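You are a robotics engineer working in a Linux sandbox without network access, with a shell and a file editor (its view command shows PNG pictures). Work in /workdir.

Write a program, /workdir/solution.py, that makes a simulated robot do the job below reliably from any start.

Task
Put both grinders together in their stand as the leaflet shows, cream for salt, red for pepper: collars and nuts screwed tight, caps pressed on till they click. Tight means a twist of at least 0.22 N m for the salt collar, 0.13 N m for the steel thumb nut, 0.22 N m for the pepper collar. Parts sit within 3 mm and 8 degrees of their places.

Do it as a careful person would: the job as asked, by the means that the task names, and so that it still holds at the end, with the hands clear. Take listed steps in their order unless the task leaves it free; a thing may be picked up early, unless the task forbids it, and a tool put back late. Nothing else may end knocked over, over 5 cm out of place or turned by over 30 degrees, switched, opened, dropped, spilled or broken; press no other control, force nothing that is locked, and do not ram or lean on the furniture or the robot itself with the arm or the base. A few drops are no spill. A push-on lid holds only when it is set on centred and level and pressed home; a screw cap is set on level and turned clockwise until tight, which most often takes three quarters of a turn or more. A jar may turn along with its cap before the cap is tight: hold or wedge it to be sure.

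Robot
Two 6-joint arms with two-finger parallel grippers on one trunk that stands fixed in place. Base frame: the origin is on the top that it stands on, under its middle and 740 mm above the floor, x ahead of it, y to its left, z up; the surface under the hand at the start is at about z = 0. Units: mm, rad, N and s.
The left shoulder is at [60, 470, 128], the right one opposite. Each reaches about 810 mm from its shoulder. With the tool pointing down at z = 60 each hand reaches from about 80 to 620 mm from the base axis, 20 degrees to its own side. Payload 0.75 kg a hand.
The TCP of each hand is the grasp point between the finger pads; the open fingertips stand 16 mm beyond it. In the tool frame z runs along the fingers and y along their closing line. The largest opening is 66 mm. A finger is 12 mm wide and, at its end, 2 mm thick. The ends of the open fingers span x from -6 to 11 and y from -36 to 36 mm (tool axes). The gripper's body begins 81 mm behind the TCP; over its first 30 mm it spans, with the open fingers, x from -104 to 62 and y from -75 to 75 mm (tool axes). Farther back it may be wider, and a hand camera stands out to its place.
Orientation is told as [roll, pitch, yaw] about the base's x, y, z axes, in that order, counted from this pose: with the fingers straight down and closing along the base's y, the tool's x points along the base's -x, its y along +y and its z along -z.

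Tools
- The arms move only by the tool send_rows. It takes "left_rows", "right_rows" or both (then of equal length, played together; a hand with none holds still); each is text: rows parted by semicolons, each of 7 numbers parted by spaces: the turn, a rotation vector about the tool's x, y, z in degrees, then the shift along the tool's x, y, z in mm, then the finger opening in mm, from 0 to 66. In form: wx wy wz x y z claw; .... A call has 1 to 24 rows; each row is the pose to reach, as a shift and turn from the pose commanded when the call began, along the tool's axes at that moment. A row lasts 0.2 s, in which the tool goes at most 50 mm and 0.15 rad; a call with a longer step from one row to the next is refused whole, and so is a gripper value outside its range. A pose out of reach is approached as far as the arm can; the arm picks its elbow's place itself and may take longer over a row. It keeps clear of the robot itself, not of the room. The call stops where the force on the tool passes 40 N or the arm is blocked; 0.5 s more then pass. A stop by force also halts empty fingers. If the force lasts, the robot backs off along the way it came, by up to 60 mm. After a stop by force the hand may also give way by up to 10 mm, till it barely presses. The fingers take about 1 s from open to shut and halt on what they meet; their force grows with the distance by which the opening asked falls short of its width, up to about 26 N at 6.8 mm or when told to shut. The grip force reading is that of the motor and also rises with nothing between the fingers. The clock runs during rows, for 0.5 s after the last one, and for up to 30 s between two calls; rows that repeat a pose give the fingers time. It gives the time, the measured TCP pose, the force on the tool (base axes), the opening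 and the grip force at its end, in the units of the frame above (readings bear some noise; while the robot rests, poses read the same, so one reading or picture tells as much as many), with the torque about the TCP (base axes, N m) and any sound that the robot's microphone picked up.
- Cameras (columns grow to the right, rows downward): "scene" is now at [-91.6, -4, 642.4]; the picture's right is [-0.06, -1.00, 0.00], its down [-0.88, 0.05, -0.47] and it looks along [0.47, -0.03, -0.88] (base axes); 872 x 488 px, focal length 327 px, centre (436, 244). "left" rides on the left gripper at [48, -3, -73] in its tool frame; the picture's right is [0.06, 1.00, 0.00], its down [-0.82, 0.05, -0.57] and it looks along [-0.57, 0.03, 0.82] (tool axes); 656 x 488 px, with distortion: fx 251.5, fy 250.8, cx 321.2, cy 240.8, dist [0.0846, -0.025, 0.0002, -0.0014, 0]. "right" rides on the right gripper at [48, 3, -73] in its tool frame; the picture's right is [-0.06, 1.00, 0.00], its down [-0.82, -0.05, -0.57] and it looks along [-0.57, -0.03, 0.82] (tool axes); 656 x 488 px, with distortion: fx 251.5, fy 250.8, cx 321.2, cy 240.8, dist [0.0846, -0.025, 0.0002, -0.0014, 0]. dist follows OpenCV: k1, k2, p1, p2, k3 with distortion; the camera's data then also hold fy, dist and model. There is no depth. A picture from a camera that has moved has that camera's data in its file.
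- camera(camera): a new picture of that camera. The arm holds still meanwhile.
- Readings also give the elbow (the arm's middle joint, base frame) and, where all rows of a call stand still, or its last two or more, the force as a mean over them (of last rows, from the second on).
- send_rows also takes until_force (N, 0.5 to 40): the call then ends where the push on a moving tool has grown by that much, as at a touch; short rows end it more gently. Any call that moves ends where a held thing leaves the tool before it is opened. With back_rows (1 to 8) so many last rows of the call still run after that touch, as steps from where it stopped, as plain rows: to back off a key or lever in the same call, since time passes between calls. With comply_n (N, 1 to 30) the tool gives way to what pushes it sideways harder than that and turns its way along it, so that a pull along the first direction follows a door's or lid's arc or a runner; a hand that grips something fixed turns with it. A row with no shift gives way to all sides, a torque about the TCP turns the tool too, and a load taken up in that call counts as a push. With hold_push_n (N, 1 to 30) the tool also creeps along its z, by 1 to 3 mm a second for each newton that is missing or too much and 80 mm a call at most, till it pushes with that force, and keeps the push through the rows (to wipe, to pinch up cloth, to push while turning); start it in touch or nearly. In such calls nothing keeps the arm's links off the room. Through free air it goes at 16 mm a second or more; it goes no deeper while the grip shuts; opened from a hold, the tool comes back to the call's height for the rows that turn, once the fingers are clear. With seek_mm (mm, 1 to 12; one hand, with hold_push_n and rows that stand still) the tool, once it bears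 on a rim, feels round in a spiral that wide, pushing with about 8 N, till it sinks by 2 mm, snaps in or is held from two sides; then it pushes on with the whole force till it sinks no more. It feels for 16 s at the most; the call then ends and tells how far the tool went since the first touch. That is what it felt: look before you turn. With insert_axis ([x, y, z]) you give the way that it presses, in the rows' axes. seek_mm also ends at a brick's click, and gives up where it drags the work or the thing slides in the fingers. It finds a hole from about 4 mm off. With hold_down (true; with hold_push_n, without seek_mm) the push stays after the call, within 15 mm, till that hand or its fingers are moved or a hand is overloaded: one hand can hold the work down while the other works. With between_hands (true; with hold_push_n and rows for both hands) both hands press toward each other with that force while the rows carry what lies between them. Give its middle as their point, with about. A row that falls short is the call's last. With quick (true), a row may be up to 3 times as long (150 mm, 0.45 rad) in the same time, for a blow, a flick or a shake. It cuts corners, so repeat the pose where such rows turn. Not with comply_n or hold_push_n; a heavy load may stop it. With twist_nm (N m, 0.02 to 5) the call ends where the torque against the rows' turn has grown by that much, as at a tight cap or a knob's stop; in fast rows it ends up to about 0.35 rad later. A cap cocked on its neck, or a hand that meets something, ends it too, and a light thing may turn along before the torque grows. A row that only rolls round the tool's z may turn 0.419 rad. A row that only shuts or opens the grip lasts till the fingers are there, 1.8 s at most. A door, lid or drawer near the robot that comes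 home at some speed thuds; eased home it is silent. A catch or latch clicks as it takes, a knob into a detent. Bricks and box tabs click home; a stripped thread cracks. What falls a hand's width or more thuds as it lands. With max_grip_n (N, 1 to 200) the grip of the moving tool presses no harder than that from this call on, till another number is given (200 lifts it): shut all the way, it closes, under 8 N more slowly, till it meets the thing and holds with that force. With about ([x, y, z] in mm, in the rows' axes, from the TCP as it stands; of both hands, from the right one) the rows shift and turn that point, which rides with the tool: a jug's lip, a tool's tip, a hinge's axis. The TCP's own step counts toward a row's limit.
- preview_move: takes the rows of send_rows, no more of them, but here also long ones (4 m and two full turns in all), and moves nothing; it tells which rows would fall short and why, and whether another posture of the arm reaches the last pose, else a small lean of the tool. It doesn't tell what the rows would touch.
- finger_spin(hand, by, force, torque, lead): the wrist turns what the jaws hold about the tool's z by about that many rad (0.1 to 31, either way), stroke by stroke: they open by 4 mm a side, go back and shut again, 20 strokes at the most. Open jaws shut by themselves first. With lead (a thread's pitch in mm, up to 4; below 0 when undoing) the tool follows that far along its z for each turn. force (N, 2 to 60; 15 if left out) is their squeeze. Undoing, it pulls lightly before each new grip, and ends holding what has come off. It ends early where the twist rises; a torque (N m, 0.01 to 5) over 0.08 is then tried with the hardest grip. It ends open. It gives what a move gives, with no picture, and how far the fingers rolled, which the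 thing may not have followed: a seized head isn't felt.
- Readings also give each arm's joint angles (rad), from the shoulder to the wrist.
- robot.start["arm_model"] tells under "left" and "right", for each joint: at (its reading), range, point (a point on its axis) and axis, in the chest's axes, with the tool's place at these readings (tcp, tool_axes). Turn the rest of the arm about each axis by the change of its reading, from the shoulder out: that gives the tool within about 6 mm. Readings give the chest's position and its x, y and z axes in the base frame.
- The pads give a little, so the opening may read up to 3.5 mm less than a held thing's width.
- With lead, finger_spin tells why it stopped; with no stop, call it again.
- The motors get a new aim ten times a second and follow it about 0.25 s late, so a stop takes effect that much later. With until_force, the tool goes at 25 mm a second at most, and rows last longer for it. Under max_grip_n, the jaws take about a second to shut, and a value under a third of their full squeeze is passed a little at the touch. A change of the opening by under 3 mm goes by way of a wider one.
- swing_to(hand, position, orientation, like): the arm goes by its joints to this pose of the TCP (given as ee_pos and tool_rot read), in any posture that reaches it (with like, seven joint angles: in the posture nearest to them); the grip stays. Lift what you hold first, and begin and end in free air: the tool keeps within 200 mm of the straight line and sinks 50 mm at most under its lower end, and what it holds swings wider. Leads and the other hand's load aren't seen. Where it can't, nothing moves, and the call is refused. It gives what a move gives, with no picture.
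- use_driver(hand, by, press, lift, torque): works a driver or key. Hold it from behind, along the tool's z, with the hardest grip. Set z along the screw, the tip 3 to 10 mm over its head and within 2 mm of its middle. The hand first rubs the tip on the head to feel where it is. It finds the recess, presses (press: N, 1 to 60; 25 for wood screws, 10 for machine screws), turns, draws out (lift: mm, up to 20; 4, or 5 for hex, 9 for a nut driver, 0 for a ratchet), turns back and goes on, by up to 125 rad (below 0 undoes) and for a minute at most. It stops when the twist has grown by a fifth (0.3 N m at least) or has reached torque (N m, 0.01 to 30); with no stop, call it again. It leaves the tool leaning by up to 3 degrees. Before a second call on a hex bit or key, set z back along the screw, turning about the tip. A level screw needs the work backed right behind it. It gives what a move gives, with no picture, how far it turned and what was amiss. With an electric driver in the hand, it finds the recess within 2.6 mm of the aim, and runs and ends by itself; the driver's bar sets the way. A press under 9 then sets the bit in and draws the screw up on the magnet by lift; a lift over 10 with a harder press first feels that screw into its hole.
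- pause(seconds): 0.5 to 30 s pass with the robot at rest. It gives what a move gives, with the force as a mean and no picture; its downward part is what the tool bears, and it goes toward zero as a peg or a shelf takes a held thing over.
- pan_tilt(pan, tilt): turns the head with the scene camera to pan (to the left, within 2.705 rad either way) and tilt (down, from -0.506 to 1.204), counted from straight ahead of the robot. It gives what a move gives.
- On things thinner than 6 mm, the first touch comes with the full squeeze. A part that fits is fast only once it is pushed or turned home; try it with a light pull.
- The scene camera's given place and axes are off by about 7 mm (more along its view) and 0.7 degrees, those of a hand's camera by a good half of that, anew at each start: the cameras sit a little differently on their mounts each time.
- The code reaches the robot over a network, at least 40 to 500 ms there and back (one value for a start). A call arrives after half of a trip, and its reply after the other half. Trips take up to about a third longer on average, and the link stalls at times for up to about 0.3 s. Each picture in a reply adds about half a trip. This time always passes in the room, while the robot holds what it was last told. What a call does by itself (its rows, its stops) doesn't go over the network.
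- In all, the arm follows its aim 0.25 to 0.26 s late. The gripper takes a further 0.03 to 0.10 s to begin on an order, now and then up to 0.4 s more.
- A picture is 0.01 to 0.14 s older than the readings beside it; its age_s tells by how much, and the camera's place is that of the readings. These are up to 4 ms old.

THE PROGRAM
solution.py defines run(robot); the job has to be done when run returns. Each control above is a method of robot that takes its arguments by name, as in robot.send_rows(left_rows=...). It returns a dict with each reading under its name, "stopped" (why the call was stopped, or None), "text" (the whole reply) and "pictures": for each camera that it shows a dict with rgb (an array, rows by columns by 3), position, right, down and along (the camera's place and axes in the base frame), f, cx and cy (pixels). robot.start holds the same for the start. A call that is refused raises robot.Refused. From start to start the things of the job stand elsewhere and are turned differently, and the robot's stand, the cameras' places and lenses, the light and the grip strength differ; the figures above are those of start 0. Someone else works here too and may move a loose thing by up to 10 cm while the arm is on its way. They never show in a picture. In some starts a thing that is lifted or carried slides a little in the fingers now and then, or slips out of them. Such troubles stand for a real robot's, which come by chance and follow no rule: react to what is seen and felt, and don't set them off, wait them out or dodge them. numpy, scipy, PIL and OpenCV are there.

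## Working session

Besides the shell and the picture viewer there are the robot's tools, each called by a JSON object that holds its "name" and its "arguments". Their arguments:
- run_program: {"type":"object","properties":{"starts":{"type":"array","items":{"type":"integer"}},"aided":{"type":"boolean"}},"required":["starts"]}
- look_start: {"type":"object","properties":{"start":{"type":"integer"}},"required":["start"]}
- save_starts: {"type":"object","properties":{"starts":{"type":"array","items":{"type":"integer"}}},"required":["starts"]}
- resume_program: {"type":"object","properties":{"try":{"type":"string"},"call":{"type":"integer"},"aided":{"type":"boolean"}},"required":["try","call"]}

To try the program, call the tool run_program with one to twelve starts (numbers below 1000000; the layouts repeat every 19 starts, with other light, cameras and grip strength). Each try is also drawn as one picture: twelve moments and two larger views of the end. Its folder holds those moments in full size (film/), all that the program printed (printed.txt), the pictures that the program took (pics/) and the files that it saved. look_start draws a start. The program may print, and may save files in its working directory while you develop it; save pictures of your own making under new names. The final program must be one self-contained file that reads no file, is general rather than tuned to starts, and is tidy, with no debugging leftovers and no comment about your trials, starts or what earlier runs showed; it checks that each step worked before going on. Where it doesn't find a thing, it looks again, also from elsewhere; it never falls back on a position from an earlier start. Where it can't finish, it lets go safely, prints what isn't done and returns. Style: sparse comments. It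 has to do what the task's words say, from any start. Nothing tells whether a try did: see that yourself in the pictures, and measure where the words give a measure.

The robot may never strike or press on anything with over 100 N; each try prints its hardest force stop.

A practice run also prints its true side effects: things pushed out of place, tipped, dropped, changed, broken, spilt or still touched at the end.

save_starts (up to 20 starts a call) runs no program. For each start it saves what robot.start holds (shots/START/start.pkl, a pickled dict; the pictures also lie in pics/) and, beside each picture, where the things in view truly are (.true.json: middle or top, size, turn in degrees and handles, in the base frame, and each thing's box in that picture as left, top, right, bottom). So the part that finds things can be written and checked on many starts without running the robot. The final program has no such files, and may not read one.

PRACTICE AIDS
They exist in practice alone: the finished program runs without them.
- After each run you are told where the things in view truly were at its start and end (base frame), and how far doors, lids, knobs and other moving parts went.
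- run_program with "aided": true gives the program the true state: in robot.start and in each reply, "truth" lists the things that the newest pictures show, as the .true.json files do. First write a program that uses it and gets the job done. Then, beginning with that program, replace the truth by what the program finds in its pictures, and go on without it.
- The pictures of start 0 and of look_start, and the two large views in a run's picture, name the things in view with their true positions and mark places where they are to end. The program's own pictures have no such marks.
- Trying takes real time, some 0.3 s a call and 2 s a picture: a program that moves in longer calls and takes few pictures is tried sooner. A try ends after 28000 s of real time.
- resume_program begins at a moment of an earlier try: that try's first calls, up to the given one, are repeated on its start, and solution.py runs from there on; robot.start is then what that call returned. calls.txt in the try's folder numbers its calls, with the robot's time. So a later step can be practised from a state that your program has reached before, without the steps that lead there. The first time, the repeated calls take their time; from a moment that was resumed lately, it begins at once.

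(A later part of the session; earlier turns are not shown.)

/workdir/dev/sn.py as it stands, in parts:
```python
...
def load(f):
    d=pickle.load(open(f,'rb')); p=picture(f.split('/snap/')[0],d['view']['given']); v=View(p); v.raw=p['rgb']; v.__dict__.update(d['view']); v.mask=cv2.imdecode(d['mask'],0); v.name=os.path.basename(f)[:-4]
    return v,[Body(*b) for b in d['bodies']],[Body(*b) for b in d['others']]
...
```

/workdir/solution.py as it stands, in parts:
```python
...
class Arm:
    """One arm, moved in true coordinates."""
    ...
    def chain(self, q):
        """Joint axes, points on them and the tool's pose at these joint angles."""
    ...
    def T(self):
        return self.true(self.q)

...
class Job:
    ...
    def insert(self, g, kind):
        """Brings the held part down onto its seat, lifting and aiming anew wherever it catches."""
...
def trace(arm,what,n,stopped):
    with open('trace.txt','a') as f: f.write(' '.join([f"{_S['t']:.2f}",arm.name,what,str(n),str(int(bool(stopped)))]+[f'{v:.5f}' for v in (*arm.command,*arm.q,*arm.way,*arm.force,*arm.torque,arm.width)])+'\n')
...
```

```bash
cd /workdir; tail -22 runs/020_start14/trace.txt | awk '{printf "%s %s %s %s %s | cmd %s %s %s %s %s %s | q %s %s %s %s %s %s\n",$1,$2,$3,$4,$5,$6,$7,$8,$9,$10,$11,$12,$13,$14,$15,$16,$17}'; grep -v preview runs/020_start14/notes.txt | tail -28 | cut -c1-200; ls runs/020_start14/film
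```

```text
1238.40 right send 4 0 | cmd 1.22059 -0.61886 2.37338 0.01753 1.38927 1.29875 | q 1.22854 -0.62030 2.38743 0.01556 1.39412 1.30366
1240.00 right send 3 0 | cmd 1.37019 -0.66352 2.39760 0.01844 1.40445 1.44909 | q 1.35781 -0.65623 2.39986 0.01902 1.40041 1.43771
1241.90 right send 4 1 | cmd 1.23461 -0.93091 2.51333 0.01507 1.56049 1.31383 | q 1.26985 -0.84430 2.51002 0.01306 1.53840 1.30537
1242.70 right swing 0 0 | cmd 1.27008 -0.84471 2.50296 0.01316 1.53701 1.30614 | q 1.26250 -0.84426 2.50986 0.01610 1.53427 1.30181
1244.30 right send 4 0 | cmd 1.22091 -0.61962 2.37303 0.01316 1.38901 1.30614 | q 1.22276 -0.62500 2.38873 0.01235 1.39770 1.30453
1245.90 right send 3 0 | cmd 1.37139 -0.66358 2.39705 0.01868 1.40347 1.45029 | q 1.36576 -0.65902 2.39761 0.01462 1.40779 1.44648
1247.60 right send 4 1 | cmd 1.23511 -0.93029 2.51406 0.01909 1.55669 1.31399 | q 1.30421 -0.84004 2.50736 0.00803 1.52840 1.34432
1248.50 right swing 0 0 | cmd 1.30496 -0.84057 2.49973 0.00809 1.52622 1.34525 | q 1.30651 -0.83998 2.50343 0.00990 1.52539 1.35056
1250.10 right send 4 0 | cmd 1.22142 -0.61968 2.37248 0.01783 1.38822 1.30011 | q 1.22929 -0.61749 2.38205 0.01392 1.39515 1.30776
1251.70 right send 3 0 | cmd 1.37090 -0.66476 2.39750 0.02019 1.40324 1.45044 | q 1.36740 -0.65243 2.39238 0.01764 1.40680 1.44559
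1253.50 right send 4 1 | cmd 1.23439 -0.93268 2.51635 0.01489 1.55696 1.31428 | q 1.28503 -0.84228 2.51387 0.00922 1.53149 1.30586
1254.40 right swing 0 0 | cmd 1.28505 -0.84395 2.50672 0.00928 1.52890 1.30707 | q 1.28021 -0.84151 2.50846 0.01378 1.52378 1.30983
1256.00 right send 4 0 | cmd 1.22069 -0.62086 2.37293 0.01760 1.38781 1.29916 | q 1.22083 -0.62481 2.39033 0.01874 1.39156 1.29639
1257.60 right send 3 0 | cmd 1.37117 -0.66484 2.39671 0.01568 1.40337 1.45073 | q 1.37378 -0.66164 2.39971 0.01726 1.40349 1.45206
1259.30 right send 4 1 | cmd 1.23369 -0.93147 2.51206 0.01538 1.55857 1.31360 | q 1.29628 -0.84102 2.49246 0.01464 1.50325 1.37125
1260.10 right swing 0 0 | cmd 1.29560 -0.84290 2.48441 0.01475 1.50079 1.37178 | q 1.29320 -0.84064 2.49164 0.01500 1.50179 1.36815
1261.70 right send 4 0 | cmd 1.22000 -0.62094 2.37214 0.01756 1.38793 1.29972 | q 1.21680 -0.62206 2.38703 0.01678 1.39156 1.29674
1263.30 right send 3 0 | cmd 1.37136 -0.66534 2.39642 0.01756 1.40350 1.45072 | q 1.36494 -0.65272 2.39796 0.01854 1.40263 1.44489
1265.10 right send 4 1 | cmd 1.23521 -0.93295 2.51300 0.01489 1.55868 1.31466 | q 1.28501 -0.84201 2.49795 0.01853 1.52155 1.34852
1265.90 right swing 0 0 | cmd 1.28584 -0.84432 2.48964 0.01867 1.51920 1.35011 | q 1.28684 -0.84187 2.49717 0.01700 1.52067 1.35450
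1266.80 left send 1 0 | cmd 1.05329 -0.30107 2.13113 0.00118 1.28629 0.96945 | q 1.04771 -0.28344 2.12547 0.00192 1.29834 0.96243
1268.80 right send 7 0 | cmd 1.04767 -0.26852 2.10645 0.01677 1.29552 1.12712 | q 1.04926 -0.26918 2.12168 0.01458 1.30125 1.12440
1226   go [ 1.3  0.3 -0.1  0.3  0.1 -0.1] dq [-4.6  5.0 -4.1 -0.2  4.5 -6.0] F [-0.2 -0.1  1.6] 12
1226 CK saltnut
1233   go [ 0.8  0.7 -0.5  0.3 -0.2 -0.3] dq [-1.4 -1.3  2.4 -1.3 -7.8  3.5] F [0.1 2.2 1.0] 6
1234   go [ 0.3 -1.4  0.3  0.1 -0.2  0.0] dq [-0.1 -6.8  2.7 -2.9  2.5  0.3] F [0.3 2.2 0.2] 3
1236 STOP stopped in row 4 (right hand): the arm was blocked (upper arm on something outside); the c F [ 1.2  2.9 -0.2] T [-4.0  5.0  4.0]
1237 MISHAP the right arm was stopped
1238   go [-1.1 -0.5 -1.5 -0.5  0.1  0.2] dq [ 5.9  5.1  2.4 -0.4  1.7  2.5] F [-0.6 -1.6 -0.1] 4
1240   go [ 1.5  0.2  0.7  0.5  0.0 -0.1] dq [-11.3  -4.6   0.2   1.9  -3.4  -9.8] F [-0.2  1.8  0.4] 3
1242 STOP stopped in row 4 (right hand): the arm was blocked (upper arm on something outside); the c F [ 0.0  0.9 -0.6] T [-5.0 -1.0 -1.0]
1243 MISHAP the right arm was stopped
1244   go [ 0.0 -2.1 -1.1 -0.6 -0.0 -0.1] dq [ 0.1  0.4  3.7 -3.8  5.3  2.7] F [-0.5 -1.3 -0.3] 4
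1246   go [ 0.9 -0.6  1.8  0.3 -0.2 -0.1] dq [-3.4 -7.4 -2.1 -2.4  4.1 -1.0] F [ 1.2  1.2 -0.4] 3
1248 STOP stopped in row 4 (right hand): the arm was blocked (upper arm on something outside); the c F [-0.1  1.8 -1.0] T [-7.0 -1.0  2.0]
1248 MISHAP the right arm was stopped
1250   go [-0.5  0.6 -0.4 -0.5  0.0  0.0] dq [ 6.6  7.9 -3.0 -2.3  2.7  6.6] F [-1.0 -0.9 -0.1] 4
1252   go [ 0.4  1.2  2.3  0.3 -0.0  0.0] dq [-1.8 -0.8 -7.3  0.7  3.0 -1.9] F [ 1.4  1.4 -0.1] 3
1254 STOP stopped in row 4 (right hand): the arm was blocked (upper arm on something outside); the c F [-0.5  1.3 -1.3] T [-7.0  1.0 -1.0]
1254 MISHAP the right arm was stopped
1256   go [-0.6 -1.0 -1.6 -0.2  0.2  0.1] dq [-1.8  0.6  5.3  2.8 -0.8 -3.6] F [-1.6 -1.5  0.0] 4
1258   go [-0.8 -0.0  1.6  0.6 -0.1  0.0] dq [  4.6 -10.0   0.0   0.2  -0.3   4.5] F [0.9 1.8 0.4] 3
1259 STOP stopped in row 4 (right hand): the arm was blocked (upper arm on something outside); the c F [0.7 0.1 0.7] T [-6.0 -2.0  0.0]
1260 MISHAP the right arm was stopped
1262   go [ 0.7 -0.5 -1.1 -0.2  0.1 -0.1] dq [-5.9  3.3  2.0  0.8 -0.8 -4.4] F [-0.6 -1.8 -0.7] 4
1263   go [ 0.5  0.6  0.7  0.2  0.0 -0.1] dq [-4.2 -1.1 -1.7  1.4 -1.2 -2.6] F [0.9 1.3 0.7] 3
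1265 STOP stopped in row 4 (right hand): the arm was blocked (upper arm on something outside); the c F [-0.7 -1.4 -1.1] T [-9.0  1.0  0.0]
1266 MISHAP the right arm was stopped
1267   go [ 0.9  0.2  1.1  0.1  0.0 -0.1] dq [-2.7  1.6 -5.2 -0.5  6.1 -4.9] F [ 1.5 -0.8  0.4] 1
1269   go [-0.5 -0.8 -0.2 -0.1  0.0  0.2] dq [ 0.4 -1.8  2.2 -0.6  1.4 -3.1] F [-1.6 -1.1 -0.8] 7
00_0s.png
01_40s.png
02_110s.png
03_153s.png
04_213s.png
05_294s.png
06_453s.png
07_620s.png
08_764s.png
09_893s.png
10_1102s.png
11_1269s.png
```

View /workdir/runs/020_start14/film.png

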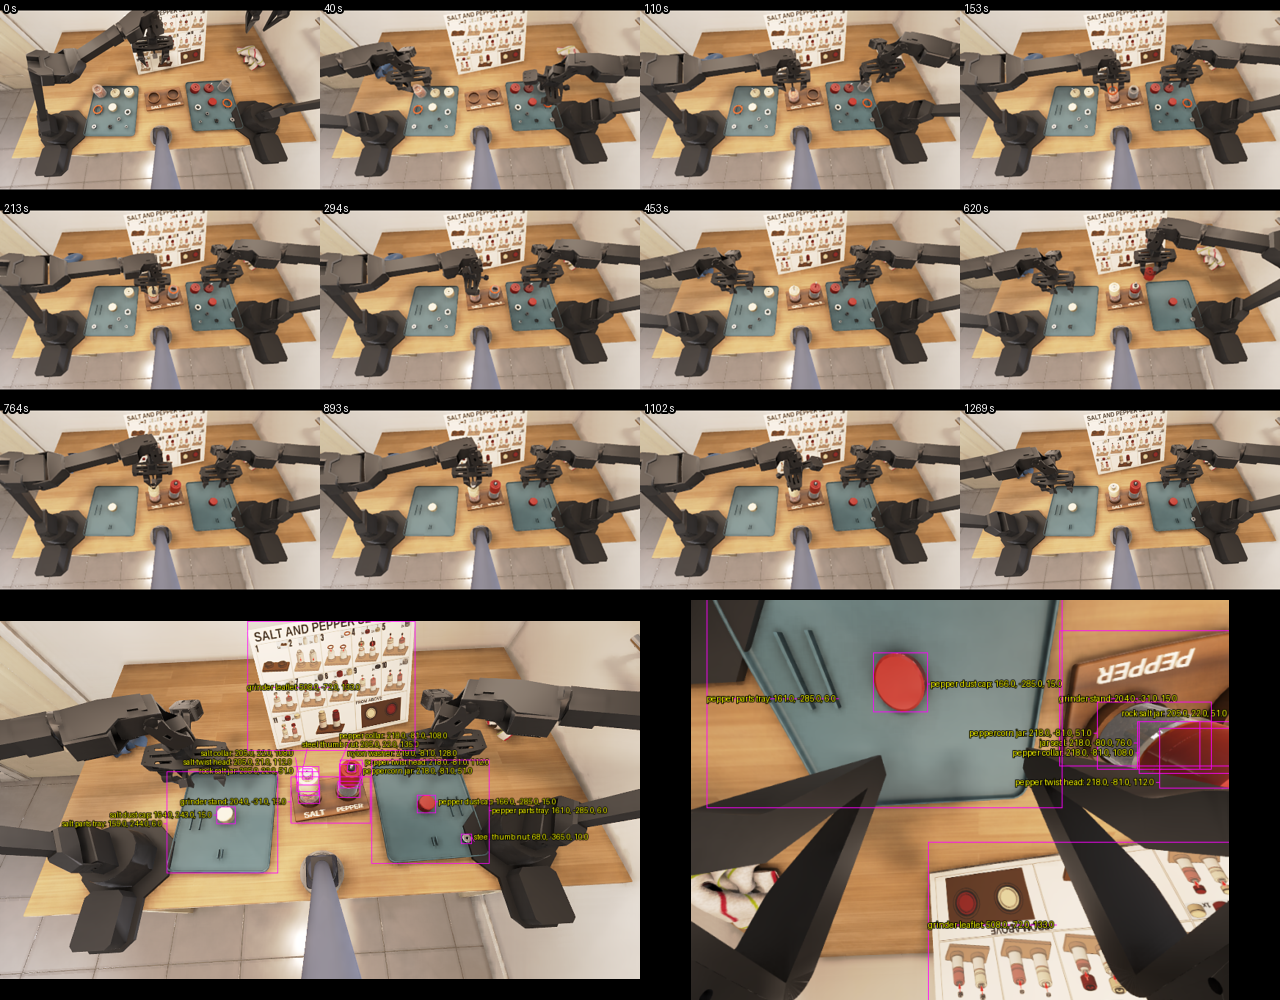

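```bash
cd /workdir; cat > dev/el.py <<'E'
import sys,glob,pickle,numpy as np
sys.path.insert(0,'/workdir')
import solution as S
class R: pass
r=R(); r.start=pickle.load(open('shots/0/start.pkl','rb'))
arms={n:S.Arm(r,n) for n in('left','right')}
np.set_printoptions(precision=2,suppress=True,linewidth=200)
for d in sorted(glob.glob('runs/%s_start*'%sys.argv[1])):
    L=[l.split() for l in open(d+'/trace.txt')]
    for n,a in arms.items():
        E=[]
        for l in L:
            if l[1]!=n: continue
            q=np.array(l[11:17],float); ax,pts,T=a.chain(q)
            E.append((float(l[0]),int(l[4]),pts[2],q,T[:3,3],l[2]))
        free=[e for e in E if not e[1] and e[5]=='send']
        m=max(free,key=lambda e:abs(e[2][1]))
        print(d,n,'max free',m[0],m[2],m[3],m[4])
        b=[e for e in E if e[1] and abs(e[2][1])>580]
        for e in b[:2]: print('      blocked',e[0],e[2],e[3],e[4])
E
python3 dev/el.py 020
```

```text
runs/020_start13 left max free 697.8 [ 59.66 573.57 415.85] [ 1.57 -0.54  2.66 -0.04  1.02  0.48] [ 67.28 315.61  60.31]
runs/020_start13 right max free 178.2 [   9.78 -560.33  415.91] [ 1.06 -0.54  2.66 -0.06  1.02  0.29] [ 144.32 -340.51   60.73]
runs/020_start14 left max free 708.3 [ 54.49 583.37 412.08] [ 1.52 -0.58  2.68 -0.00  1.04  0.13] [ 67.33 326.51  59.46]
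runs/020_start14 right max free 1257.6 [  33.09 -604.76  401.29] [ 1.37 -0.66  2.40  0.02  1.40  1.45] [  87.79 -313.87  151.64]
      blocked 1235.9 [  10.74 -646.94  372.62] [ 1.30 -0.84  2.49  0.01  1.53  1.35] [  86.89 -365.57  148.13]
      blocked 1241.9 [   5.21 -646.47  371.78] [ 1.27 -0.84  2.51  0.01  1.54  1.31] [  87.69 -372.27  144.03]
runs/020_start15 left max free 110.9 [  9.16 601.30 399.59] [ 1.20 -0.67  2.32 -0.02  1.51  1.14] [120.29 328.31 175.98]
runs/020_start15 right max free 34.9 [  44.98 -531.66  427.24] [ 1.33 -0.40  2.27  0.00  1.27  1.33] [ 113.33 -251.32  141.46]
runs/020_start16 left max free 625.9 [ 64.68 560.58 420.16] [ 1.62 -0.50  2.63  0.00  0.99  0.61] [ 50.90 303.45  60.11]
runs/020_start16 right max free 599.9 [  34.09 -600.05  403.66] [ 1.37 -0.64  2.39  0.01  1.40  1.36] [  88.92 -310.87  150.24]
      blocked 837.5 [  12.40 -646.29  373.41] [ 1.31 -0.84  2.49  0.01  1.51  1.29] [  87.72 -361.46  147.64]
      blocked 842.8 [   6.83 -646.09  372.41] [ 1.28 -0.84  2.50  0.01  1.53  1.26] [  88.73 -368.96  146.24]
runs/020_start18 left max free 889.1 [ 60.38 569.42 417.31] [ 1.57 -0.53  2.66 -0.04  1.00  0.25] [ 65.96 314.08  58.17]
runs/020_start18 right max free 263.9 [ -43.03 -634.63  364.33] [ 1.01 -0.88  2.37  0.03  1.68  1.07] [ 107.53 -381.65  189.15]
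      blocked 1169.9 [   3.96 -644.05  373.23] [ 1.26 -0.84  2.50  0.03  1.54  1.30] [  86.03 -368.53  146.04]
      blocked 1178.0 [   7.85 -644.88  373.50] [ 1.28 -0.83  2.49  0.03  1.52  1.33] [  85.53 -363.53  148.05]
runs/020_start19 left max free 955.9 [ 62.88 578.29 414.09] [ 1.60 -0.56  2.68 -0.02  1.01  0.29] [ 59.15 320.32  58.04]
runs/020_start19 right max free 211.6 [   4.15 -550.71  417.72] [ 0.97 -0.52  2.65 -0.02  1.00 -0.57] [ 154.73 -340.33   60.77]
runs/020_start20 left max free 706.6 [ 59.33 563.81 419.17] [ 1.56 -0.51  2.64 -0.09  1.03  0.52] [ 77.02 314.62  59.56]
runs/020_start20 right max free 951.1 [  33.97 -603.17  402.15] [ 1.38 -0.66  2.40 -0.02  1.39  1.33] [  94.40 -312.34  151.29]
      blocked 924.0 [   9.01 -646.15  372.83] [ 1.29 -0.84  2.50 -0.02  1.52  1.21] [  94.01 -366.24  146.88]
      blocked 929.8 [  14.29 -646.55  373.58] [ 1.32 -0.83  2.50 -0.02  1.50  1.25] [  92.30 -363.74  145.28]
runs/020_start21 left max free 826.9 [ 54.36 567.83 417.79] [ 1.51 -0.52  2.65 -0.02  1.04  0.19] [ 71.91 320.57  58.27]
runs/020_start21 right max free 1115.1 [  32.63 -599.39  403.83] [ 1.36 -0.64  2.39  0.04  1.41  1.41] [  84.78 -312.11  150.97]
      blocked 1087.1 [   7.84 -645.08  373.36] [ 1.28 -0.84  2.51  0.02  1.55  1.29] [  84.48 -372.31  144.36]
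      blocked 1094.8 [   6.07 -644.79  373.18] [ 1.27 -0.84  2.49  0.04  1.52  1.32] [  84.89 -364.11  148.06]
runs/020_start22 left max free 618.4 [ 56.90 572.36 416.26] [ 1.54 -0.54  2.66 -0.01  1.03  0.21] [ 66.34 321.15  58.08]
runs/020_start22 right max free 858.5 [  31.66 -604.69  401.18] [ 1.36 -0.66  2.40  0.04  1.42  1.39] [  85.11 -316.09  152.09]
      blocked 838.5 [   8.42 -646.35  372.57] [ 1.29 -0.84  2.51  0.02  1.54  1.30] [  85.01 -371.38  142.98]
      blocked 844.4 [   7.11 -646.38  372.26] [ 1.28 -0.84  2.50  0.04  1.53  1.30] [  82.91 -367.38  145.39]
runs/020_start23 left max free 195.4 [ 24.83 524.27 427.00] [ 1.00 -0.41  2.57 -0.01  0.99  0.75] [160.62 318.74  60.25]
runs/020_start23 right max free 372.6 [  12.36 -612.15  394.64] [ 1.25 -0.71  2.29 -0.04  1.54  1.24] [ 115.60 -326.96  191.08]
runs/020_start24 left max free 700.6 [ 66.87 567.75 417.79] [ 1.64 -0.52  2.65 -0.06  1.02  0.58] [ 59.37 314.66  59.47]
runs/020_start24 right max free 987.8 [  34.11 -588.36  408.88] [ 1.36 -0.60  2.36  0.05  1.40  1.34] [  86.84 -302.86  152.47]
      blocked 955.5 [   8.08 -644.11  374.10] [ 1.28 -0.83  2.50  0.05  1.54  1.26] [  79.94 -367.75  145.96]
      blocked 962.5 [   5.45 -644.10  373.53] [ 1.27 -0.83  2.51  0.04  1.55  1.23] [  82.54 -372.75  143.86]
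runs/020_start25 left max free 712.7 [ 10.60 644.53 374.34] [ 1.29 -0.83  2.48 -0.01  1.51  1.31] [ 92.51 361.46 151.07]
runs/020_start25 right max free 973.0 [  40.36 -596.28  405.92] [ 1.42 -0.63  2.39 -0.09  1.38  1.43] [ 102.37 -306.39  150.97]
      blocked 956.3 [  19.50 -642.91  377.07] [ 1.34 -0.82  2.51 -0.02  1.53  1.26] [  87.77 -369.67  141.36]
      blocked 962.5 [  22.36 -642.62  377.71] [ 1.36 -0.81  2.51 -0.03  1.52  1.30] [  87.67 -367.28  141.86]
```

View /workdir/runs/020_start14/film/11_1269s.png

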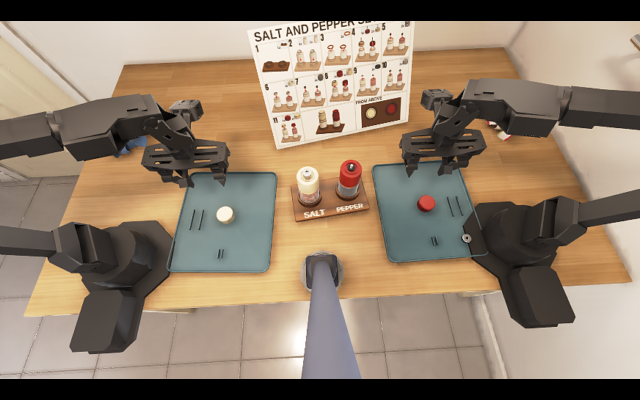

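```bash
cd /workdir; for s in 13 14 15 16 18 19 20 21 22 23 24 25; do echo "=== $s"; grep -E "MISHAP|wedged|tighten |find|CK (salt|pepper)(collar|nut|cap|washer)$|bad grip|SOUND" runs/020_start$s/notes.txt | grep -v "tighten at" | grep -v "arm was stopped" | cut -c1-190 | head -50; done
```

```text
=== 13
287 tighten 0.06 [-0.4  0.4 65.1] F [-0.7  0.3 -0.2] T [8.0 1.0 1.0] 39.40 True
296 CK saltcollar
414 tighten 0.08 [-0.5 -0.2 66.1] F [0.3 1.2 0.7] T [-13.0   2.0  -3.0] 40.20 True
423 CK peppercollar
669 CK saltwasher
694 CK pepperwasher
872 tighten 0.93 [ -0.1  -0.0 114.0] F [-0.7  0.4 27.8] T [-15.0   2.0  26.0] 19.80 False
907 tighten 0.74 [ -1.0  -0.7 113.8] F [-0.1 -0.7  0.4] T [3.0 5.0 1.0] 19.00 True
914 CK saltnut
1129 tighten 0.94 [  0.5   0.2 115.3] F [ 1.5  0.4 29.9] T [-19.0  -2.0  15.0] 19.00 False
1135 MISHAP the nut does not take its thread
1153 find stand [] was [array([185.3,  33.6,  95.0]), array([180.6, -65.2,  95.0])]
1160 find stand [] was [array([185.3,  33.6,  95.0]), array([180.6, -65.2,  95.0])]
1164 MISHAP the stand cannot be found
=== 14
303 tighten 0.02 [ 0.6  0.2 66.6] F [-0.8  0.1 -1.9] T [ 3.0 -1.0  0.0] 39.30 True
312 CK saltcollar
322 find collar [(0.79, array([ 221.5, -334.2,    3.4])), (-0.39, array([ 317.2, -319.7,    3.5])), (-0.4, array([ 320.3, -369.7,    1.9])), (-0.4, array([ 320.4, -245.5,    0.5]))]
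417 tighten 0.08 [-0.4 -0.8 67.2] F [-0.9 -1.3 -2.3] T [7.0 2.0 2.0] 39.60 True
426 CK peppercollar
680 CK saltwasher
704 CK pepperwasher
783 MISHAP the nut does not go on
849 MISHAP the nut does not go on
910 MISHAP the nut does not go on
985 MISHAP the nut does not go on
1162 MISHAP the nut slipped out of the fingers
1218 tighten 0.05 [  0.6  -0.4 114.6] F [ 0.2 -0.2  1.1] T [ 9.0 12.0 -4.0] 19.80 True
1226 CK saltnut
=== 15
95 MISHAP the jar slipped out of the fingers
103 find jar [(0.27, array([130.7, 216.0,   3.2])), (0.19, array([172.7, 232.1,   4.4])), (0.16, array([317.4,   5.3,   3.4])), (0.12, array([143.4,  56.8,   3.3]))]
118 find jar [(0.23, array([188.3,  59.8,   4.1])), (0.22, array([162.6,  91.8,   3.2])), (0.15, array([165.3, 390.8,   4.6])), (0.11, array([117.2, 412.1,   2.0]))]
118 MISHAP the jar cannot be found within reach
129 find jar [(0.3, array([128.0, 211.9,   3.5])), (0.2, array([175.4, 225.8,   2.4])), (0.2, array([268.8, 216.6,   6.6])), (0.14, array([317.0,   6.2,   3.7]))]
144 find jar [(0.21, array([161.5,  91.9,   4.9])), (0.2, array([180.2,  65.0,   4.6])), (0.15, array([119.9,  94.1,   1.7])), (0.11, array([116.6, 412.5,   2.5]))]
144 MISHAP the jar cannot be found within reach
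155 find jar [(0.22, array([175.3, 224.8,   3.3])), (0.21, array([269.5, 220.9,   2.4])), (0.18, array([317.1,   6.1,   6.2])), (0.13, array([313.6, 244.0,   7.0]))]
170 find jar [(0.2, array([180.7,  60.5,   5.2])), (0.19, array([317.6,  36.0,   6.7])), (0.15, array([119.7,  91.6,   3.2])), (0.1, array([116.3, 410.6,   4.4]))]
170 MISHAP the jar cannot be found within reach
180 find jar [(0.23, array([175.5, 227.0,   3.9])), (0.2, array([270.1, 213.2,   4.3])), (0.17, array([317.5,   6.6,   4.4])), (0.12, array([314.2, 245.5,   4.8]))]
195 find jar [(0.32, array([379.3,  32.2,   1.2])), (0.22, array([161.9,  92.0,   5.0])), (0.2, array([180.4,  64.4,   5.3])), (0.12, array([117.6, 415.6,   0.5]))]
201 MISHAP the jar cannot be found within reach
210 find jar [(0.29, array([130.5, 215.1,   4.6])), (0.21, array([175.5, 224.9,   3.6])), (0.18, array([269.8, 212.5,   5.5])), (0.12, array([314.1, 257.3,   5.7]))]
225 find jar [(0.2, array([180.5,  62.4,   3.3])), (0.17, array([317.2,  21.4,   4.6])), (0.12, array([116.7, 409.8,   4.8])), (0.1, array([40.5, 91.3,  2.2]))]
225 MISHAP the jar cannot be found within reach
=== 16
261 tighten 0.05 [ 0.3  0.6 66.1] F [ 0.6 -0.5 -2.4] T [8.0 2.0 0.0] 39.40 True
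269 CK saltcollar
358 tighten 0.36 [-0.1 -0.2 65.9] F [ 0.5 -1.2 -0.9] T [-6.0 -2.0  2.0] 39.50 True
366 CK peppercollar
545 find head [(0.75, array([ 236.5, -279.9,    3.6])), (-0.51, array([ 376.7, -284.1,    2.7])), (-0.53, array([ 331.1, -185.5,    2.0])), (-0.54, array([ 331.3, -235.4,    1.5]))]
593 CK saltwasher
601 find washer [(0.48, array([  69.0, -263.5,   12.5])), (0.21, array([   9.0, -362.5,   10.9])), (0.2, array([  19.1, -373.6,    1.5])), (0.16, array([ 112.9, -381.9,    4.1]))]
623 CK pepperwasher
799 tighten 0.93 [  0.7  -1.1 114.7] F [-0.7  1.8 23.8] T [-14.0  17.0  21.0] 19.30 False
823 tighten 0.09 [  0.9   0.6 114.4] F [ 1.4 -0.5  0.8] T [  5.0 -10.0   3.0] 19.20 True
831 CK saltnut
=== 18
153 find jar [(0.57, array([ 226.7, -324.1,    3.9])), (0.2, array([ 140.4, -439.1,    0.8])), (0.16, array([ 191.7, -416.0,    4.9])), (0.12, array([ 229.5, -418.1,    4.5]))]
240 bad grip 60.70 [-0.6 -0.3 -1.1]
242 MISHAP the seal was not gripped well
267 find seal [(0.91, array([ 152.2, -349.0,   11.6])), (-0.5, array([ 191.1, -461.7,    4.8])), (-0.52, array([ 186.1, -414.1,    2.6])), (-0.53, array([ 225.9, -416.7,    3.1]))]
412 tighten 0.03 [-0.0  0.2 67.2] F [-0.2  0.1 -1.9] T [2.0 1.0 1.0] 39.90 True
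422 CK saltcollar
554 tighten 0.04 [-0.1 -0.7 66.8] F [-0.4 -0.6 -1.2] T [ 8.0  0.0 -2.0] 39.30 True
564 CK peppercollar
851 CK saltwasher
882 CK pepperwasher
1104 tighten 0.93 [  0.1  -0.0 114.1] F [-0.5  1.4 25.7] T [-29.0   3.0  18.0] 19.10 False
1141 tighten 0.07 [ -0.0   0.2 115.1] F [-0.8 -0.1  1.8] T [10.0 -5.0  1.0] 19.10 True
1150 CK saltnut
=== 19
307 MISHAP the seal does not go on
477 tighten 0.04 [-0.8  0.1 65.0] F [ 0.0 -0.6 -1.1] T [ 1.0 -4.0 -1.0] 39.60 True
487 CK saltcollar
599 tighten 0.05 [-0.1 -0.2 66.6] F [-0.3  0.8  0.0] T [-6.0 -4.0  1.0] 39.10 True
610 CK peppercollar
912 CK saltwasher
948 CK pepperwasher
1170 tighten 0.94 [ -0.3  -0.2 113.6] F [-0.2  2.8 25.3] T [-12.0  -3.0   7.0] 19.00 False
1200 tighten 0.28 [  0.7   0.3 113.3] F [-0.1 -1.0  1.3] T [12.0  3.0 -2.0] 19.00 True
1210 CK saltnut
1465 tighten 0.95 [  0.1   0.8 111.1] F [ 0.1 -1.2 21.3] T [-4.0  2.0  2.0] 19.20 False
1472 wedged 20.90 26.20
1506 tighten 0.11 [ -0.5  -0.0 115.4] F [0.4 0.8 1.3] T [-15.0   7.0   5.0] 19.40 True
1515 CK peppernut
1551 SOUND ['heard: snap']
1558 CK saltcap
1583 SOUND ['heard: snap']
1594 CK peppercap
=== 20
305 tighten 0.04 [-0.0  0.1 66.2] F [ 0.2 -0.9 -1.8] T [ 3.0 -1.0  1.0] 39.90 True
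313 CK saltcollar
323 find collar [(0.82, array([ 229.3, -328.6,    3.7])), (-0.42, array([ 320.7, -372.4,    4.1])), (-0.46, array([ 370.7, -254.8,    3.4])), (-0.46, array([ 325.0, -247.2,    5.6]))]
417 tighten 0.05 [-0.2  0.1 65.9] F [-0.1 -0.4  0.0] T [4.0 9.0 2.0] 39.50 True
426 CK peppercollar
677 CK saltwasher
703 CK pepperwasher
882 tighten 0.95 [ -0.0   0.7 113.5] F [-0.4 -1.2 29.6] T [13.0 12.0 11.0] 18.90 False
906 tighten 0.10 [  0.4   0.3 115.7] F [ 0.4  0.6 -0.8] T [ 3.0 -6.0  3.0] 19.90 True
914 CK saltnut
=== 21
354 tighten 0.57 [-0.7 -0.0 65.7] F [-0.7  1.9 19.4] T [-3.0  6.0 24.0] 39.20 False
385 tighten 0.02 [-0.2  0.1 66.8] F [ 0.4 -0.4 -1.3] T [-1.0  4.0  1.0] 39.20 True
395 CK saltcollar
498 tighten 0.05 [-0.1 -0.0 66.4] F [ 0.9  0.1 -0.8] T [11.0 -5.0  0.0] 39.20 True
508 CK peppercollar
790 CK saltwasher
820 CK pepperwasher
1033 tighten 0.94 [ -0.6  -1.6 114.8] F [-1.0  1.3 23.6] T [ 0.0 11.0  9.0] 18.90 False
1061 tighten 0.20 [ -0.5   1.1 114.6] F [-0.3 -0.7  0.3] T [-1.0 10.0  0.0] 18.90 True
1070 CK saltnut
=== 22
259 tighten 0.02 [ 0.2  0.3 67.1] F [-0.4 -0.4 -1.4] T [8.0 4.0 2.0] 40.60 True
267 CK saltcollar
364 tighten 0.04 [ 0.0  0.0 65.7] F [-0.1  0.6  0.2] T [-3.0  7.0  1.0] 39.60 True
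372 CK peppercollar
587 CK saltwasher
614 CK pepperwasher
810 tighten 0.44 [  2.6   1.9 113.4] F [ 0.3 -0.1 -0.4] T [11.0  4.0  0.0] 19.20 True
817 wedged 21.10 26.20
831 CK saltnut
=== 23
154 find jar [(0.58, array([ 195.9, -315.5,    2.7])), (0.15, array([ 186.3, -414.4,    5.8])), (0.15, array([ 134.9, -437.6,    2.8])), (0.12, array([ 223.0, -419.4,    4.4]))]
274 MISHAP the seal does not sit in its place
287 find seal [(-0.54, array([ 259.8, -123.9,   -1.3])), (-0.62, array([  90.1, -116.5,   10.9])), (-0.66, array([115.4,  27.8,  10.8])), (-0.66, array([110.8, -10.2,  10.1]))]
308 find seal [(-0.36, array([141.7, -83.5,  10.8])), (-0.5, array([151.2, -24.3,   2.9])), (-0.56, array([239.7, -38.8,   9.6])), (-0.56, array([ 256.2, -124.0,    4.0]))]
308 MISHAP the seal cannot be found within reach
324 find seal [(-0.59, array([ 257.0, -122.1,    2.8])), (-0.63, array([  92.6, -118.0,    5.6])), (-0.74, array([120.7,  67.0,   3.2])), (-0.74, array([110.8,  -9.3,  10.8]))]
346 find seal [(-0.2, array([143.6, -83.9,   4.8])), (-0.37, array([151.1, -24.6,   3.6])), (-0.52, array([241.3, -36.3,   9.4])), (-0.6, array([  57.2, -120.6,    2.5]))]
346 MISHAP the seal cannot be found within reach
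362 find seal [(-0.52, array([ 256.5, -123.3,    4.8])), (-0.63, array([  87.8, -117.4,    6.7])), (-0.73, array([120.2,  67.2,   3.3])), (-0.74, array([115.1,  23.0,   2.8]))]
383 find seal [(-0.31, array([144.1, -83.4,   3.6])), (-0.38, array([151.6, -24.5,   2.9])), (-0.59, array([ 112.0, -123.7,    2.5])), (-0.63, array([242.9, -36.8,  10.6]))]
383 MISHAP the seal cannot be found within reach
399 find seal [(-0.57, array([ 259.4, -123.6,   -0.1])), (-0.62, array([  88.7, -116.1,   11.7])), (-0.73, array([116.5,  24.6,   5.1])), (-0.75, array([120.9,  67.2,   5.3]))]
420 find seal [(-0.24, array([142.4, -87.1,   8.5])), (-0.29, array([151.3, -24.4,   2.6])), (-0.52, array([244.9, -31.9,   4.2])), (-0.52, array([ 177.7, -412.3,    3.4]))]
420 MISHAP the seal cannot be found within reach
436 find seal [(-0.63, array([  91.6, -119.0,    3.0])), (-0.65, array([110.9,  -8.9,   9.1])), (-0.69, array([ 310.9, -182.6,   10.0])), (-0.74, array([120.4,  66.8,   4.4]))]
457 find seal [(-0.23, array([143.2, -87.0,   5.9])), (-0.36, array([151.2, -24.7,   3.5])), (-0.57, array([240.6, -37.1,  11.0])), (-0.6, array([ 114.7, -123.1,    1.8]))]
457 MISHAP the seal cannot be found within reach
=== 24
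324 tighten 0.05 [-0.0 -0.5 67.2] F [-0.3 -0.3  1.1] T [ 9.0 12.0 -2.0] 39.50 True
333 CK saltcollar
418 tighten 0.05 [-0.8  0.7 66.0] F [ 0.1 -1.6 -2.0] T [11.0 -4.0 -4.0] 39.20 True
427 CK peppercollar
671 CK saltwasher
696 CK pepperwasher
896 tighten 0.94 [  0.6  -0.8 113.0] F [ 0.7 -0.4 29.4] T [-3.0  5.0 18.0] 19.00 False
925 tighten 0.17 [  2.2   0.8 114.0] F [-0.6 -0.6 -0.1] T [-1.0  4.0  4.0] 19.20 True
932 wedged 22.00 26.20
943 CK saltnut
=== 25
290 tighten 0.04 [-0.1  0.5 66.9] F [ 0.1  1.4 -2.8] T [ 6.0 -2.0 -1.0] 39.40 True
299 CK saltcollar
383 tighten 0.06 [-0.3 -0.1 66.5] F [-0.7 -2.1 -2.1] T [14.0  3.0  0.0] 40.40 True
392 CK peppercollar
452 MISHAP the spring does not sit in its place
673 CK saltwasher
701 CK pepperwasher
717 find nut [(0.77, array([100.7, 289.4,   3.0])), (0.3, array([ 63.0, 242.7,   4.5])), (0.28, array([135.2, 319.2,   4.9])), (0.19, array([ 47.4, 371.2,   5.1]))]
904 tighten 0.95 [ -0.8  -0.1 113.9] F [-0.5 -0.9 25.4] T [ 2.0 -6.0  6.0] 19.10 False
936 tighten 0.22 [  0.1  -0.2 116.0] F [-0.5 -0.5  1.4] T [12.0 -2.0  2.0] 19.20 True
944 CK saltnut
```

```bash
cd /workdir; grep -v -E "  go|preview" runs/020_start13/notes.txt | awk '$1>=945 && $1<=1200' | grep -v "   foot" | cut -c1-200
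```

```text
945 inspect near 19.00 in hand [-1.8 -0.1 17.9] ax[ 1.1 -0.0] 0.61 target [-0.1 -0.0  0.0] 0.53
945    off [0.1 0.2 0.0] 131.04 probe 0
948 peck nut [  0.1   0.6 123.7] rest 123.80
948 CK peppernutdown
949   bear [ 0.0 -0.2  9.9] for 8 [175.5 -68.0 136.5]
950   bear [0.2 0.7 2.6] for 8 [175.3 -68.3 136.5]
952 turn 1.44 [ -0.0  -1.8 123.3] F [0.1 1.0 1.1] T [ 13.0 -13.0   0.0] 19.20 False
956 measure pepper nut [  0.3  -0.1 123.5] ax[-1.1 -0.4] 0.70 group 0.54 [-0.8 -1.6 -0.8] seat 118
959 regrip 19.80 [-0.6 -1.2 19.2]
960   bear [ 0.6 -0.1  3.9] for 8 [176.2 -69.2 137.5]
961   bear [ 0.4 -2.1  8.4] for 8 [176.6 -68.7 137.5]
964 turn 2.89 [  0.1   1.2 122.4] F [-0.3  0.6  8.4] T [-10.0  -7.0  -1.0] 19.60 False
969 measure pepper nut [  0.2   0.0 123.5] ax[-1.3 -0.5] 0.68 group 0.56 [-0.8  0.8  0.0] seat 118
971 regrip 19.40 [-0.8  0.3 19.7]
972   bear [0.4 0.0 8.0] for 8 [176.0 -70.3 138.1]
975 turn 2.90 [  1.0  -0.6 122.8] F [0.3 2.2 5.8] T [-7.0  2.0  4.0] 19.00 False
980 measure pepper nut [  0.4   0.1 122.8] ax[-1.4 -0.4] 0.65 group 0.53 [ 0.0 -1.6  0.0] seat 118
982 regrip 19.60 [-0.2  0.0 19.6]
983   bear [ 0.2 -0.6  8.7] for 8 [176.7 -70.0 137.4]
986 turn 2.90 [  1.2   1.2 122.4] F [0.2 1.0 5.6] T [-10.0  -5.0   0.0] 19.60 False
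990 measure pepper nut [  0.4  -0.1 122.4] ax[-1.4 -0.9] 0.65 group 0.53 [ 0.0  0.8 -1.6] seat 118
992 regrip 19.60 [ 0.3  0.4 19.8]
993   bear [-0.4  1.1  9.0] for 8 [176.7 -69.5 137.2]
996 turn 2.90 [  2.4   0.8 122.0] F [ 0.1 -0.8  6.4] T [ 7.0 -3.0  5.0] 19.60 False
1000 measure pepper nut [  0.4   0.1 122.0] ax[-2.0 -1.2] 0.66 group 0.53 [ 0.0  0.0 -0.8] seat 118
1002 regrip 19.00 [ 0.1  0.5 20.3]
1003   bear [ 0.1  0.7 10.6] for 8 [176.7 -69.6 137.2]
1004   bear [-0.3 -1.9  2.1] for 8 [176.6 -69.5 137.2]
1007 turn 2.90 [  1.8   1.0 121.9] F [0.7 0.2 1.3] T [  0.0 -10.0   0.0] 19.00 False
1011 measure pepper nut [  0.2  -0.0 121.6] ax[-1.6 -0.2] 0.64 group 0.50 [ 0.0 -0.8  0.0] seat 118
1013 regrip 19.80 [ 0.5 -0.1 20.8]
1014   bear [ 0.1 -1.0 10.8] for 8 [176.7 -69.1 137.5]
1015   bear [-0.1  1.3  3.8] for 8 [176.6 -69.4 137.5]
1018 turn 2.89 [  1.1   1.7 121.6] F [0.7 1.2 0.5] T [ 4.0 -7.0  3.0] 19.80 False
1022 measure pepper nut [  0.1  -0.0 121.0] ax[-1.2 -0.8] 0.64 group 0.53 [-0.8  0.0 -0.8] seat 118
1026 regrip 19.20 [-0.8  0.1 20.3]
1026   bear [-0.1 -0.2  7.2] for 8 [176.3 -70.1 136.2]
1030 turn 2.91 [  1.6  -0.1 120.3] F [0.5 2.8 3.6] T [-3.0 -4.0 -2.0] 19.00 False
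1034 measure pepper nut [ -0.2  -0.2 121.2] ax[-0.8 -0.8] 0.65 group 0.51 [ 0.8 -0.8  0.0] seat 118
1036 regrip 19.60 [-0.7  0.2 20.1]
1037   bear [ 0.2 -1.0  6.0] for 8 [177.3 -71.2 136.4]
1038   bear [0.5 0.8 6.2] for 8 [177.3 -71.3 136.4]
1041 turn 2.88 [  1.0  -1.2 120.6] F [-0.4  0.6  6.5] T [11.0  3.0  4.0] 19.60 False
1046 measure pepper nut [  0.0  -0.2 119.9] ax[-1.3 -0.5] 0.64 group 0.54 [ 0.0  0.0 -2.4] seat 118
1049 regrip 19.60 [ 0.2 -0.2 19.8]
1050   bear [-0.1 -0.5  9.9] for 11 [177.2 -69.6 134.3]
1055 turn 2.90 [  1.2   0.9 119.0] F [-1.4  0.0 11.3] T [-8.0  4.0  0.0] 19.60 False
1059 measure pepper nut [  0.2   0.1 119.8] ax[-2.8 -0.7] 0.65 group 0.50 [0.0 0.0 0.0] seat 118
1063 regrip 19.20 [-1.0 -0.3 20.5]
1064   bear [0.6 0.3 6.8] for 11 [176.6 -71.2 135.1]
1065   bear [ 0.0  0.0 12.0] for 11 [176.8 -71.4 135.2]
1070 turn 2.90 [  0.0  -1.0 119.0] F [0.3 0.7 9.3] T [14.0  0.0  0.0] 19.00 False
1074 measure pepper nut [  0.2  -0.1 119.5] ax[-1.9 -0.4] 0.61 group 0.51 [ 0.0 -0.8 -0.8] seat 118
1077 regrip 19.80 [-0.4  0.0 19.6]
1078   bear [-0.7  0.0  6.4] for 11 [177.0 -70.6 134.1]
1079   bear [-1.1 -0.6 10.1] for 11 [177.2 -70.4 133.8]
1084 turn 2.89 [  1.3   0.5 118.5] F [ 0.0 -1.3  9.0] T [0.0 3.0 2.0] 19.80 False
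1088 measure pepper nut [  0.2  -0.0 118.8] ax[-2.1 -0.6] 0.60 group 0.50 [ 0.0  0.0 -0.8] seat 118
1090 regrip 19.40 [ 0.4  0.3 19.6]
1091   bear [0.4 0.1 5.1] for 11 [177.3 -69.9 133.4]
1092   bear [-0.3 -0.4 12.1] for 11 [177.3 -69.9 133.3]
1098 turn 2.89 [  1.6   1.3 117.7] F [0.4 1.0 9.9] T [1.0 1.0 1.0] 19.00 False
1102 measure pepper nut [  0.1  -0.1 118.6] ax[-2.1 -0.7] 0.55 group 0.49 [ 0.0  0.0 -0.8] seat 118
1104 regrip 19.80 [-0.7  0.3 19.6]
1105   bear [0.9 0.9 7.2] for 11 [177.3 -71.3 133.1]
1106   bear [0.0 1.3 9.8] for 11 [177.3 -71.3 133.0]
1112 turn 2.89 [  1.0  -0.9 117.6] F [-0.3  0.8 10.7] T ax[  0.0 -57.3] 19.60 False
1116 measure pepper nut [  0.1  -0.3 117.9] ax[-1.4  0.3] 0.54 group 0.49 [ 0.0 -0.8 -1.6] seat 118
1118 regrip 19.60 [-0.5  0.2 18.4]
1119   bear [-0.1 -0.5 12.3] for 28 [177.5 -70.4 131.3]
1120   bear [-0.9  1.3 16.4] for 28 [177.4 -70.6 129.4]
1122   bear [ 0.3 -0.8 22.7] for 28 [177.5 -70.5 129.2]
1123   bear [ 1.7 -1.2 26.5] for 28 [177.5 -70.6 129.0]
1123 tighten at [ 1.7 -1.2 26.5]
1129 tighten 0.94 [  0.5   0.2 115.3] F [ 1.5  0.4 29.9] T [-19.0  -2.0  15.0] 19.00 False
1133 measure pepper nut [  0.1   0.0 123.1] ax[1.4 3.7] 0.52 group 0.35 [4.0 5.6 4.0] seat 118
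1135 MISHAP the nut does not take its thread
1139 pick pepper nut [180.6 -65.2 135.1] [-5.2 -4.9 -0.3] 0.42 yaw -0.00 lean 0.00
1143 gripped 19.00 miss [-0.1  0.1 -0.7] seen [-1.2 -0.9 -0.2] in hand [ 0.3 -0.3 18.6] 0.44
1145 inspect far 19.00 in hand [ 0.3 -0.5 18.7] ax[-1.1 -0.0] 0.48 target [3.5 0.3 0.1] 0.34
1153 find stand [] was [array([185.3,  33.6,  95.0]), array([180.6, -65.2,  95.0])]
1160 find stand [] was [array([185.3,  33.6,  95.0]), array([180.6, -65.2,  95.0])]
1164 MISHAP the stand cannot be found
1166 STOP stopped in row 4 (right hand): the force on the tool passed its limit at 60 N (the reading F [-0.2  2.8  5.1] T [49.0  0.0  4.0]
1167 MISHAP the right arm was stopped
1168 STOP stopped in row 3 (right hand): the force on the tool passed its limit at 40 N (the reading F [-0.6 -0.7  5.2] T [7.0 7.0 5.0]
1169 MISHAP the right arm was stopped
1170 STOP stopped in row 3 (right hand): the force on the tool passed its limit at 50 N (the reading F [0.4 1.1 2.7] T [11.0  1.0  1.0]
1171 MISHAP the right arm was stopped
1173 STOP stopped in row 3 (right hand): the force on the tool passed its limit at 43 N (the reading F [ 0.0 -0.8  4.0] T [-11.0   0.0   0.0]
1174 MISHAP the right arm was stopped
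1176 STOP stopped in row 3 (right hand): the force on the tool passed its limit at 41 N (the reading F [-2.2 -0.9  4.9] T [6.0 2.0 1.0]
1178 STOP stopped in row 3 (right hand): the force on the tool passed its limit at 54 N (the reading F [-1.0 -0.5  5.6] T [-4.0  9.0  3.0]
```

```bash
cd /workdir; grep -v -E "preview" runs/020_start22/notes.txt | awk '$1>=785 && $1<=835' | grep -v "   foot" | cut -c1-200; cat runs/020_start22/printed.txt
```

```text
785 turn 2.89 [  1.5  -0.3 118.7] F [-0.4  0.2  8.6] T [-10.0  -4.0   1.0] 19.70 False
788 measure salt nut [  0.1   0.1 119.1] ax[-0.6 -0.4] 0.67 group 0.52 [ 0.8 -0.8  0.0] seat 118
790   go [-0.2 -0.4 -0.9  0.2 -0.1  0.2] dq [ 1.8  2.4 -0.5 -2.4 -0.9  1.9] F [-0.3  1.2 -1.0] 1
790   go [-0.2 -0.6 -0.1  0.1 -0.1  0.2] dq [-0.2 -1.0  1.9  2.1 -5.0 -0.4] F [-0.6  0.7 -0.6] 1
791 regrip 19.40 [-1.2  0.2 20.0]
792   bear [ 1.3 -3.1  9.2] for 11 [176.2  41.5 134.1]
793   bear [ 0.4 -0.8  9.2] for 11 [176.2  41.3 134.0]
796 STOP stopped in row 9 (left hand): the torque grew by the amount asked; the commanded pose is n F [-1.2  0.4 -0.6] T [-8.0 -2.0 -1.0]
796 turn 0.93 [ -0.9  -0.6 118.1] F [ 0.0 -1.8  0.8] T [15.0  3.0  0.0] 19.00 True
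799 measure salt nut [  0.2   0.1 118.9] ax[-0.7 -0.8] 0.68 group 0.56 [-0.8  0.0 -0.8] seat 118
800   go [-1.8 -2.1  0.3 -0.2 -0.2 -0.3] dq [ 5.9  3.0 -5.5 -1.9 -0.7  0.5] F [ 0.3 -0.9  0.4] 1
801   go [-0.2  0.2 -1.9  0.2 -0.1 -0.1] dq [ 1.3 -0.7  7.6 -2.4 -7.9  0.0] F [-0.4 -1.9  1.0] 1
802 regrip 19.90 [ 0.2  0.3 16.9]
803   bear [-0.4  0.6 10.3] for 28 [176.3  42.4 130.5]
804   bear [-0.5 -1.7 17.0] for 28 [176.2  42.6 129.1]
805   bear [ 0.2 -1.2 23.3] for 28 [176.2  42.6 129.0]
806   bear [-0.4 -0.8 26.4] for 28 [176.2  42.5 128.8]
806 tighten at [-0.4 -0.8 26.4]
810 STOP stopped in row 13 (left hand): the torque grew by the amount asked; the commanded pose is  F [0.5 1.0 3.0] T [-18.0   2.0  -3.0]
810 tighten 0.44 [  2.6   1.9 113.4] F [ 0.3 -0.1 -0.4] T [11.0  4.0  0.0] 19.20 True
817 wedged 21.10 26.20
819   go [-0.4  0.3 -1.2  0.3  0.1 -0.0] dq [ 0.6  0.6  3.3  0.3 -1.9  0.5] F [-0.8  3.0 -2.8] 1
826   go [ 0.1 -0.3 -3.2  0.3  0.1  0.0] dq [-0.3  6.6  1.0  1.1 -1.8  0.3] F [ 0.7 -0.1 -5.4] 3
827   go [-2.5 -0.0 -3.5  0.2  0.2 -0.1] dq [ 4.8  1.9  8.9  1.6 -6.3  3.5] F [ 0.3 -2.2 -2.2] 2
827 measure salt nut [ -4.7   2.7 117.4] ax[ 0.4 -1.4] 0.40 group 0.31 [-4.8  2.4 -4.0] seat 118
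831   go [ 0.8 -0.9  6.6 -0.7 -0.6 -0.2] dq [  0.9 -12.6 -11.4  -2.7   8.1  -1.3] F [-1.2  3.0 20.4] 13
831 CK saltnut
Stopped: the right arm was stopped
salt ['cap']
pepper ['nut', 'cap']
```

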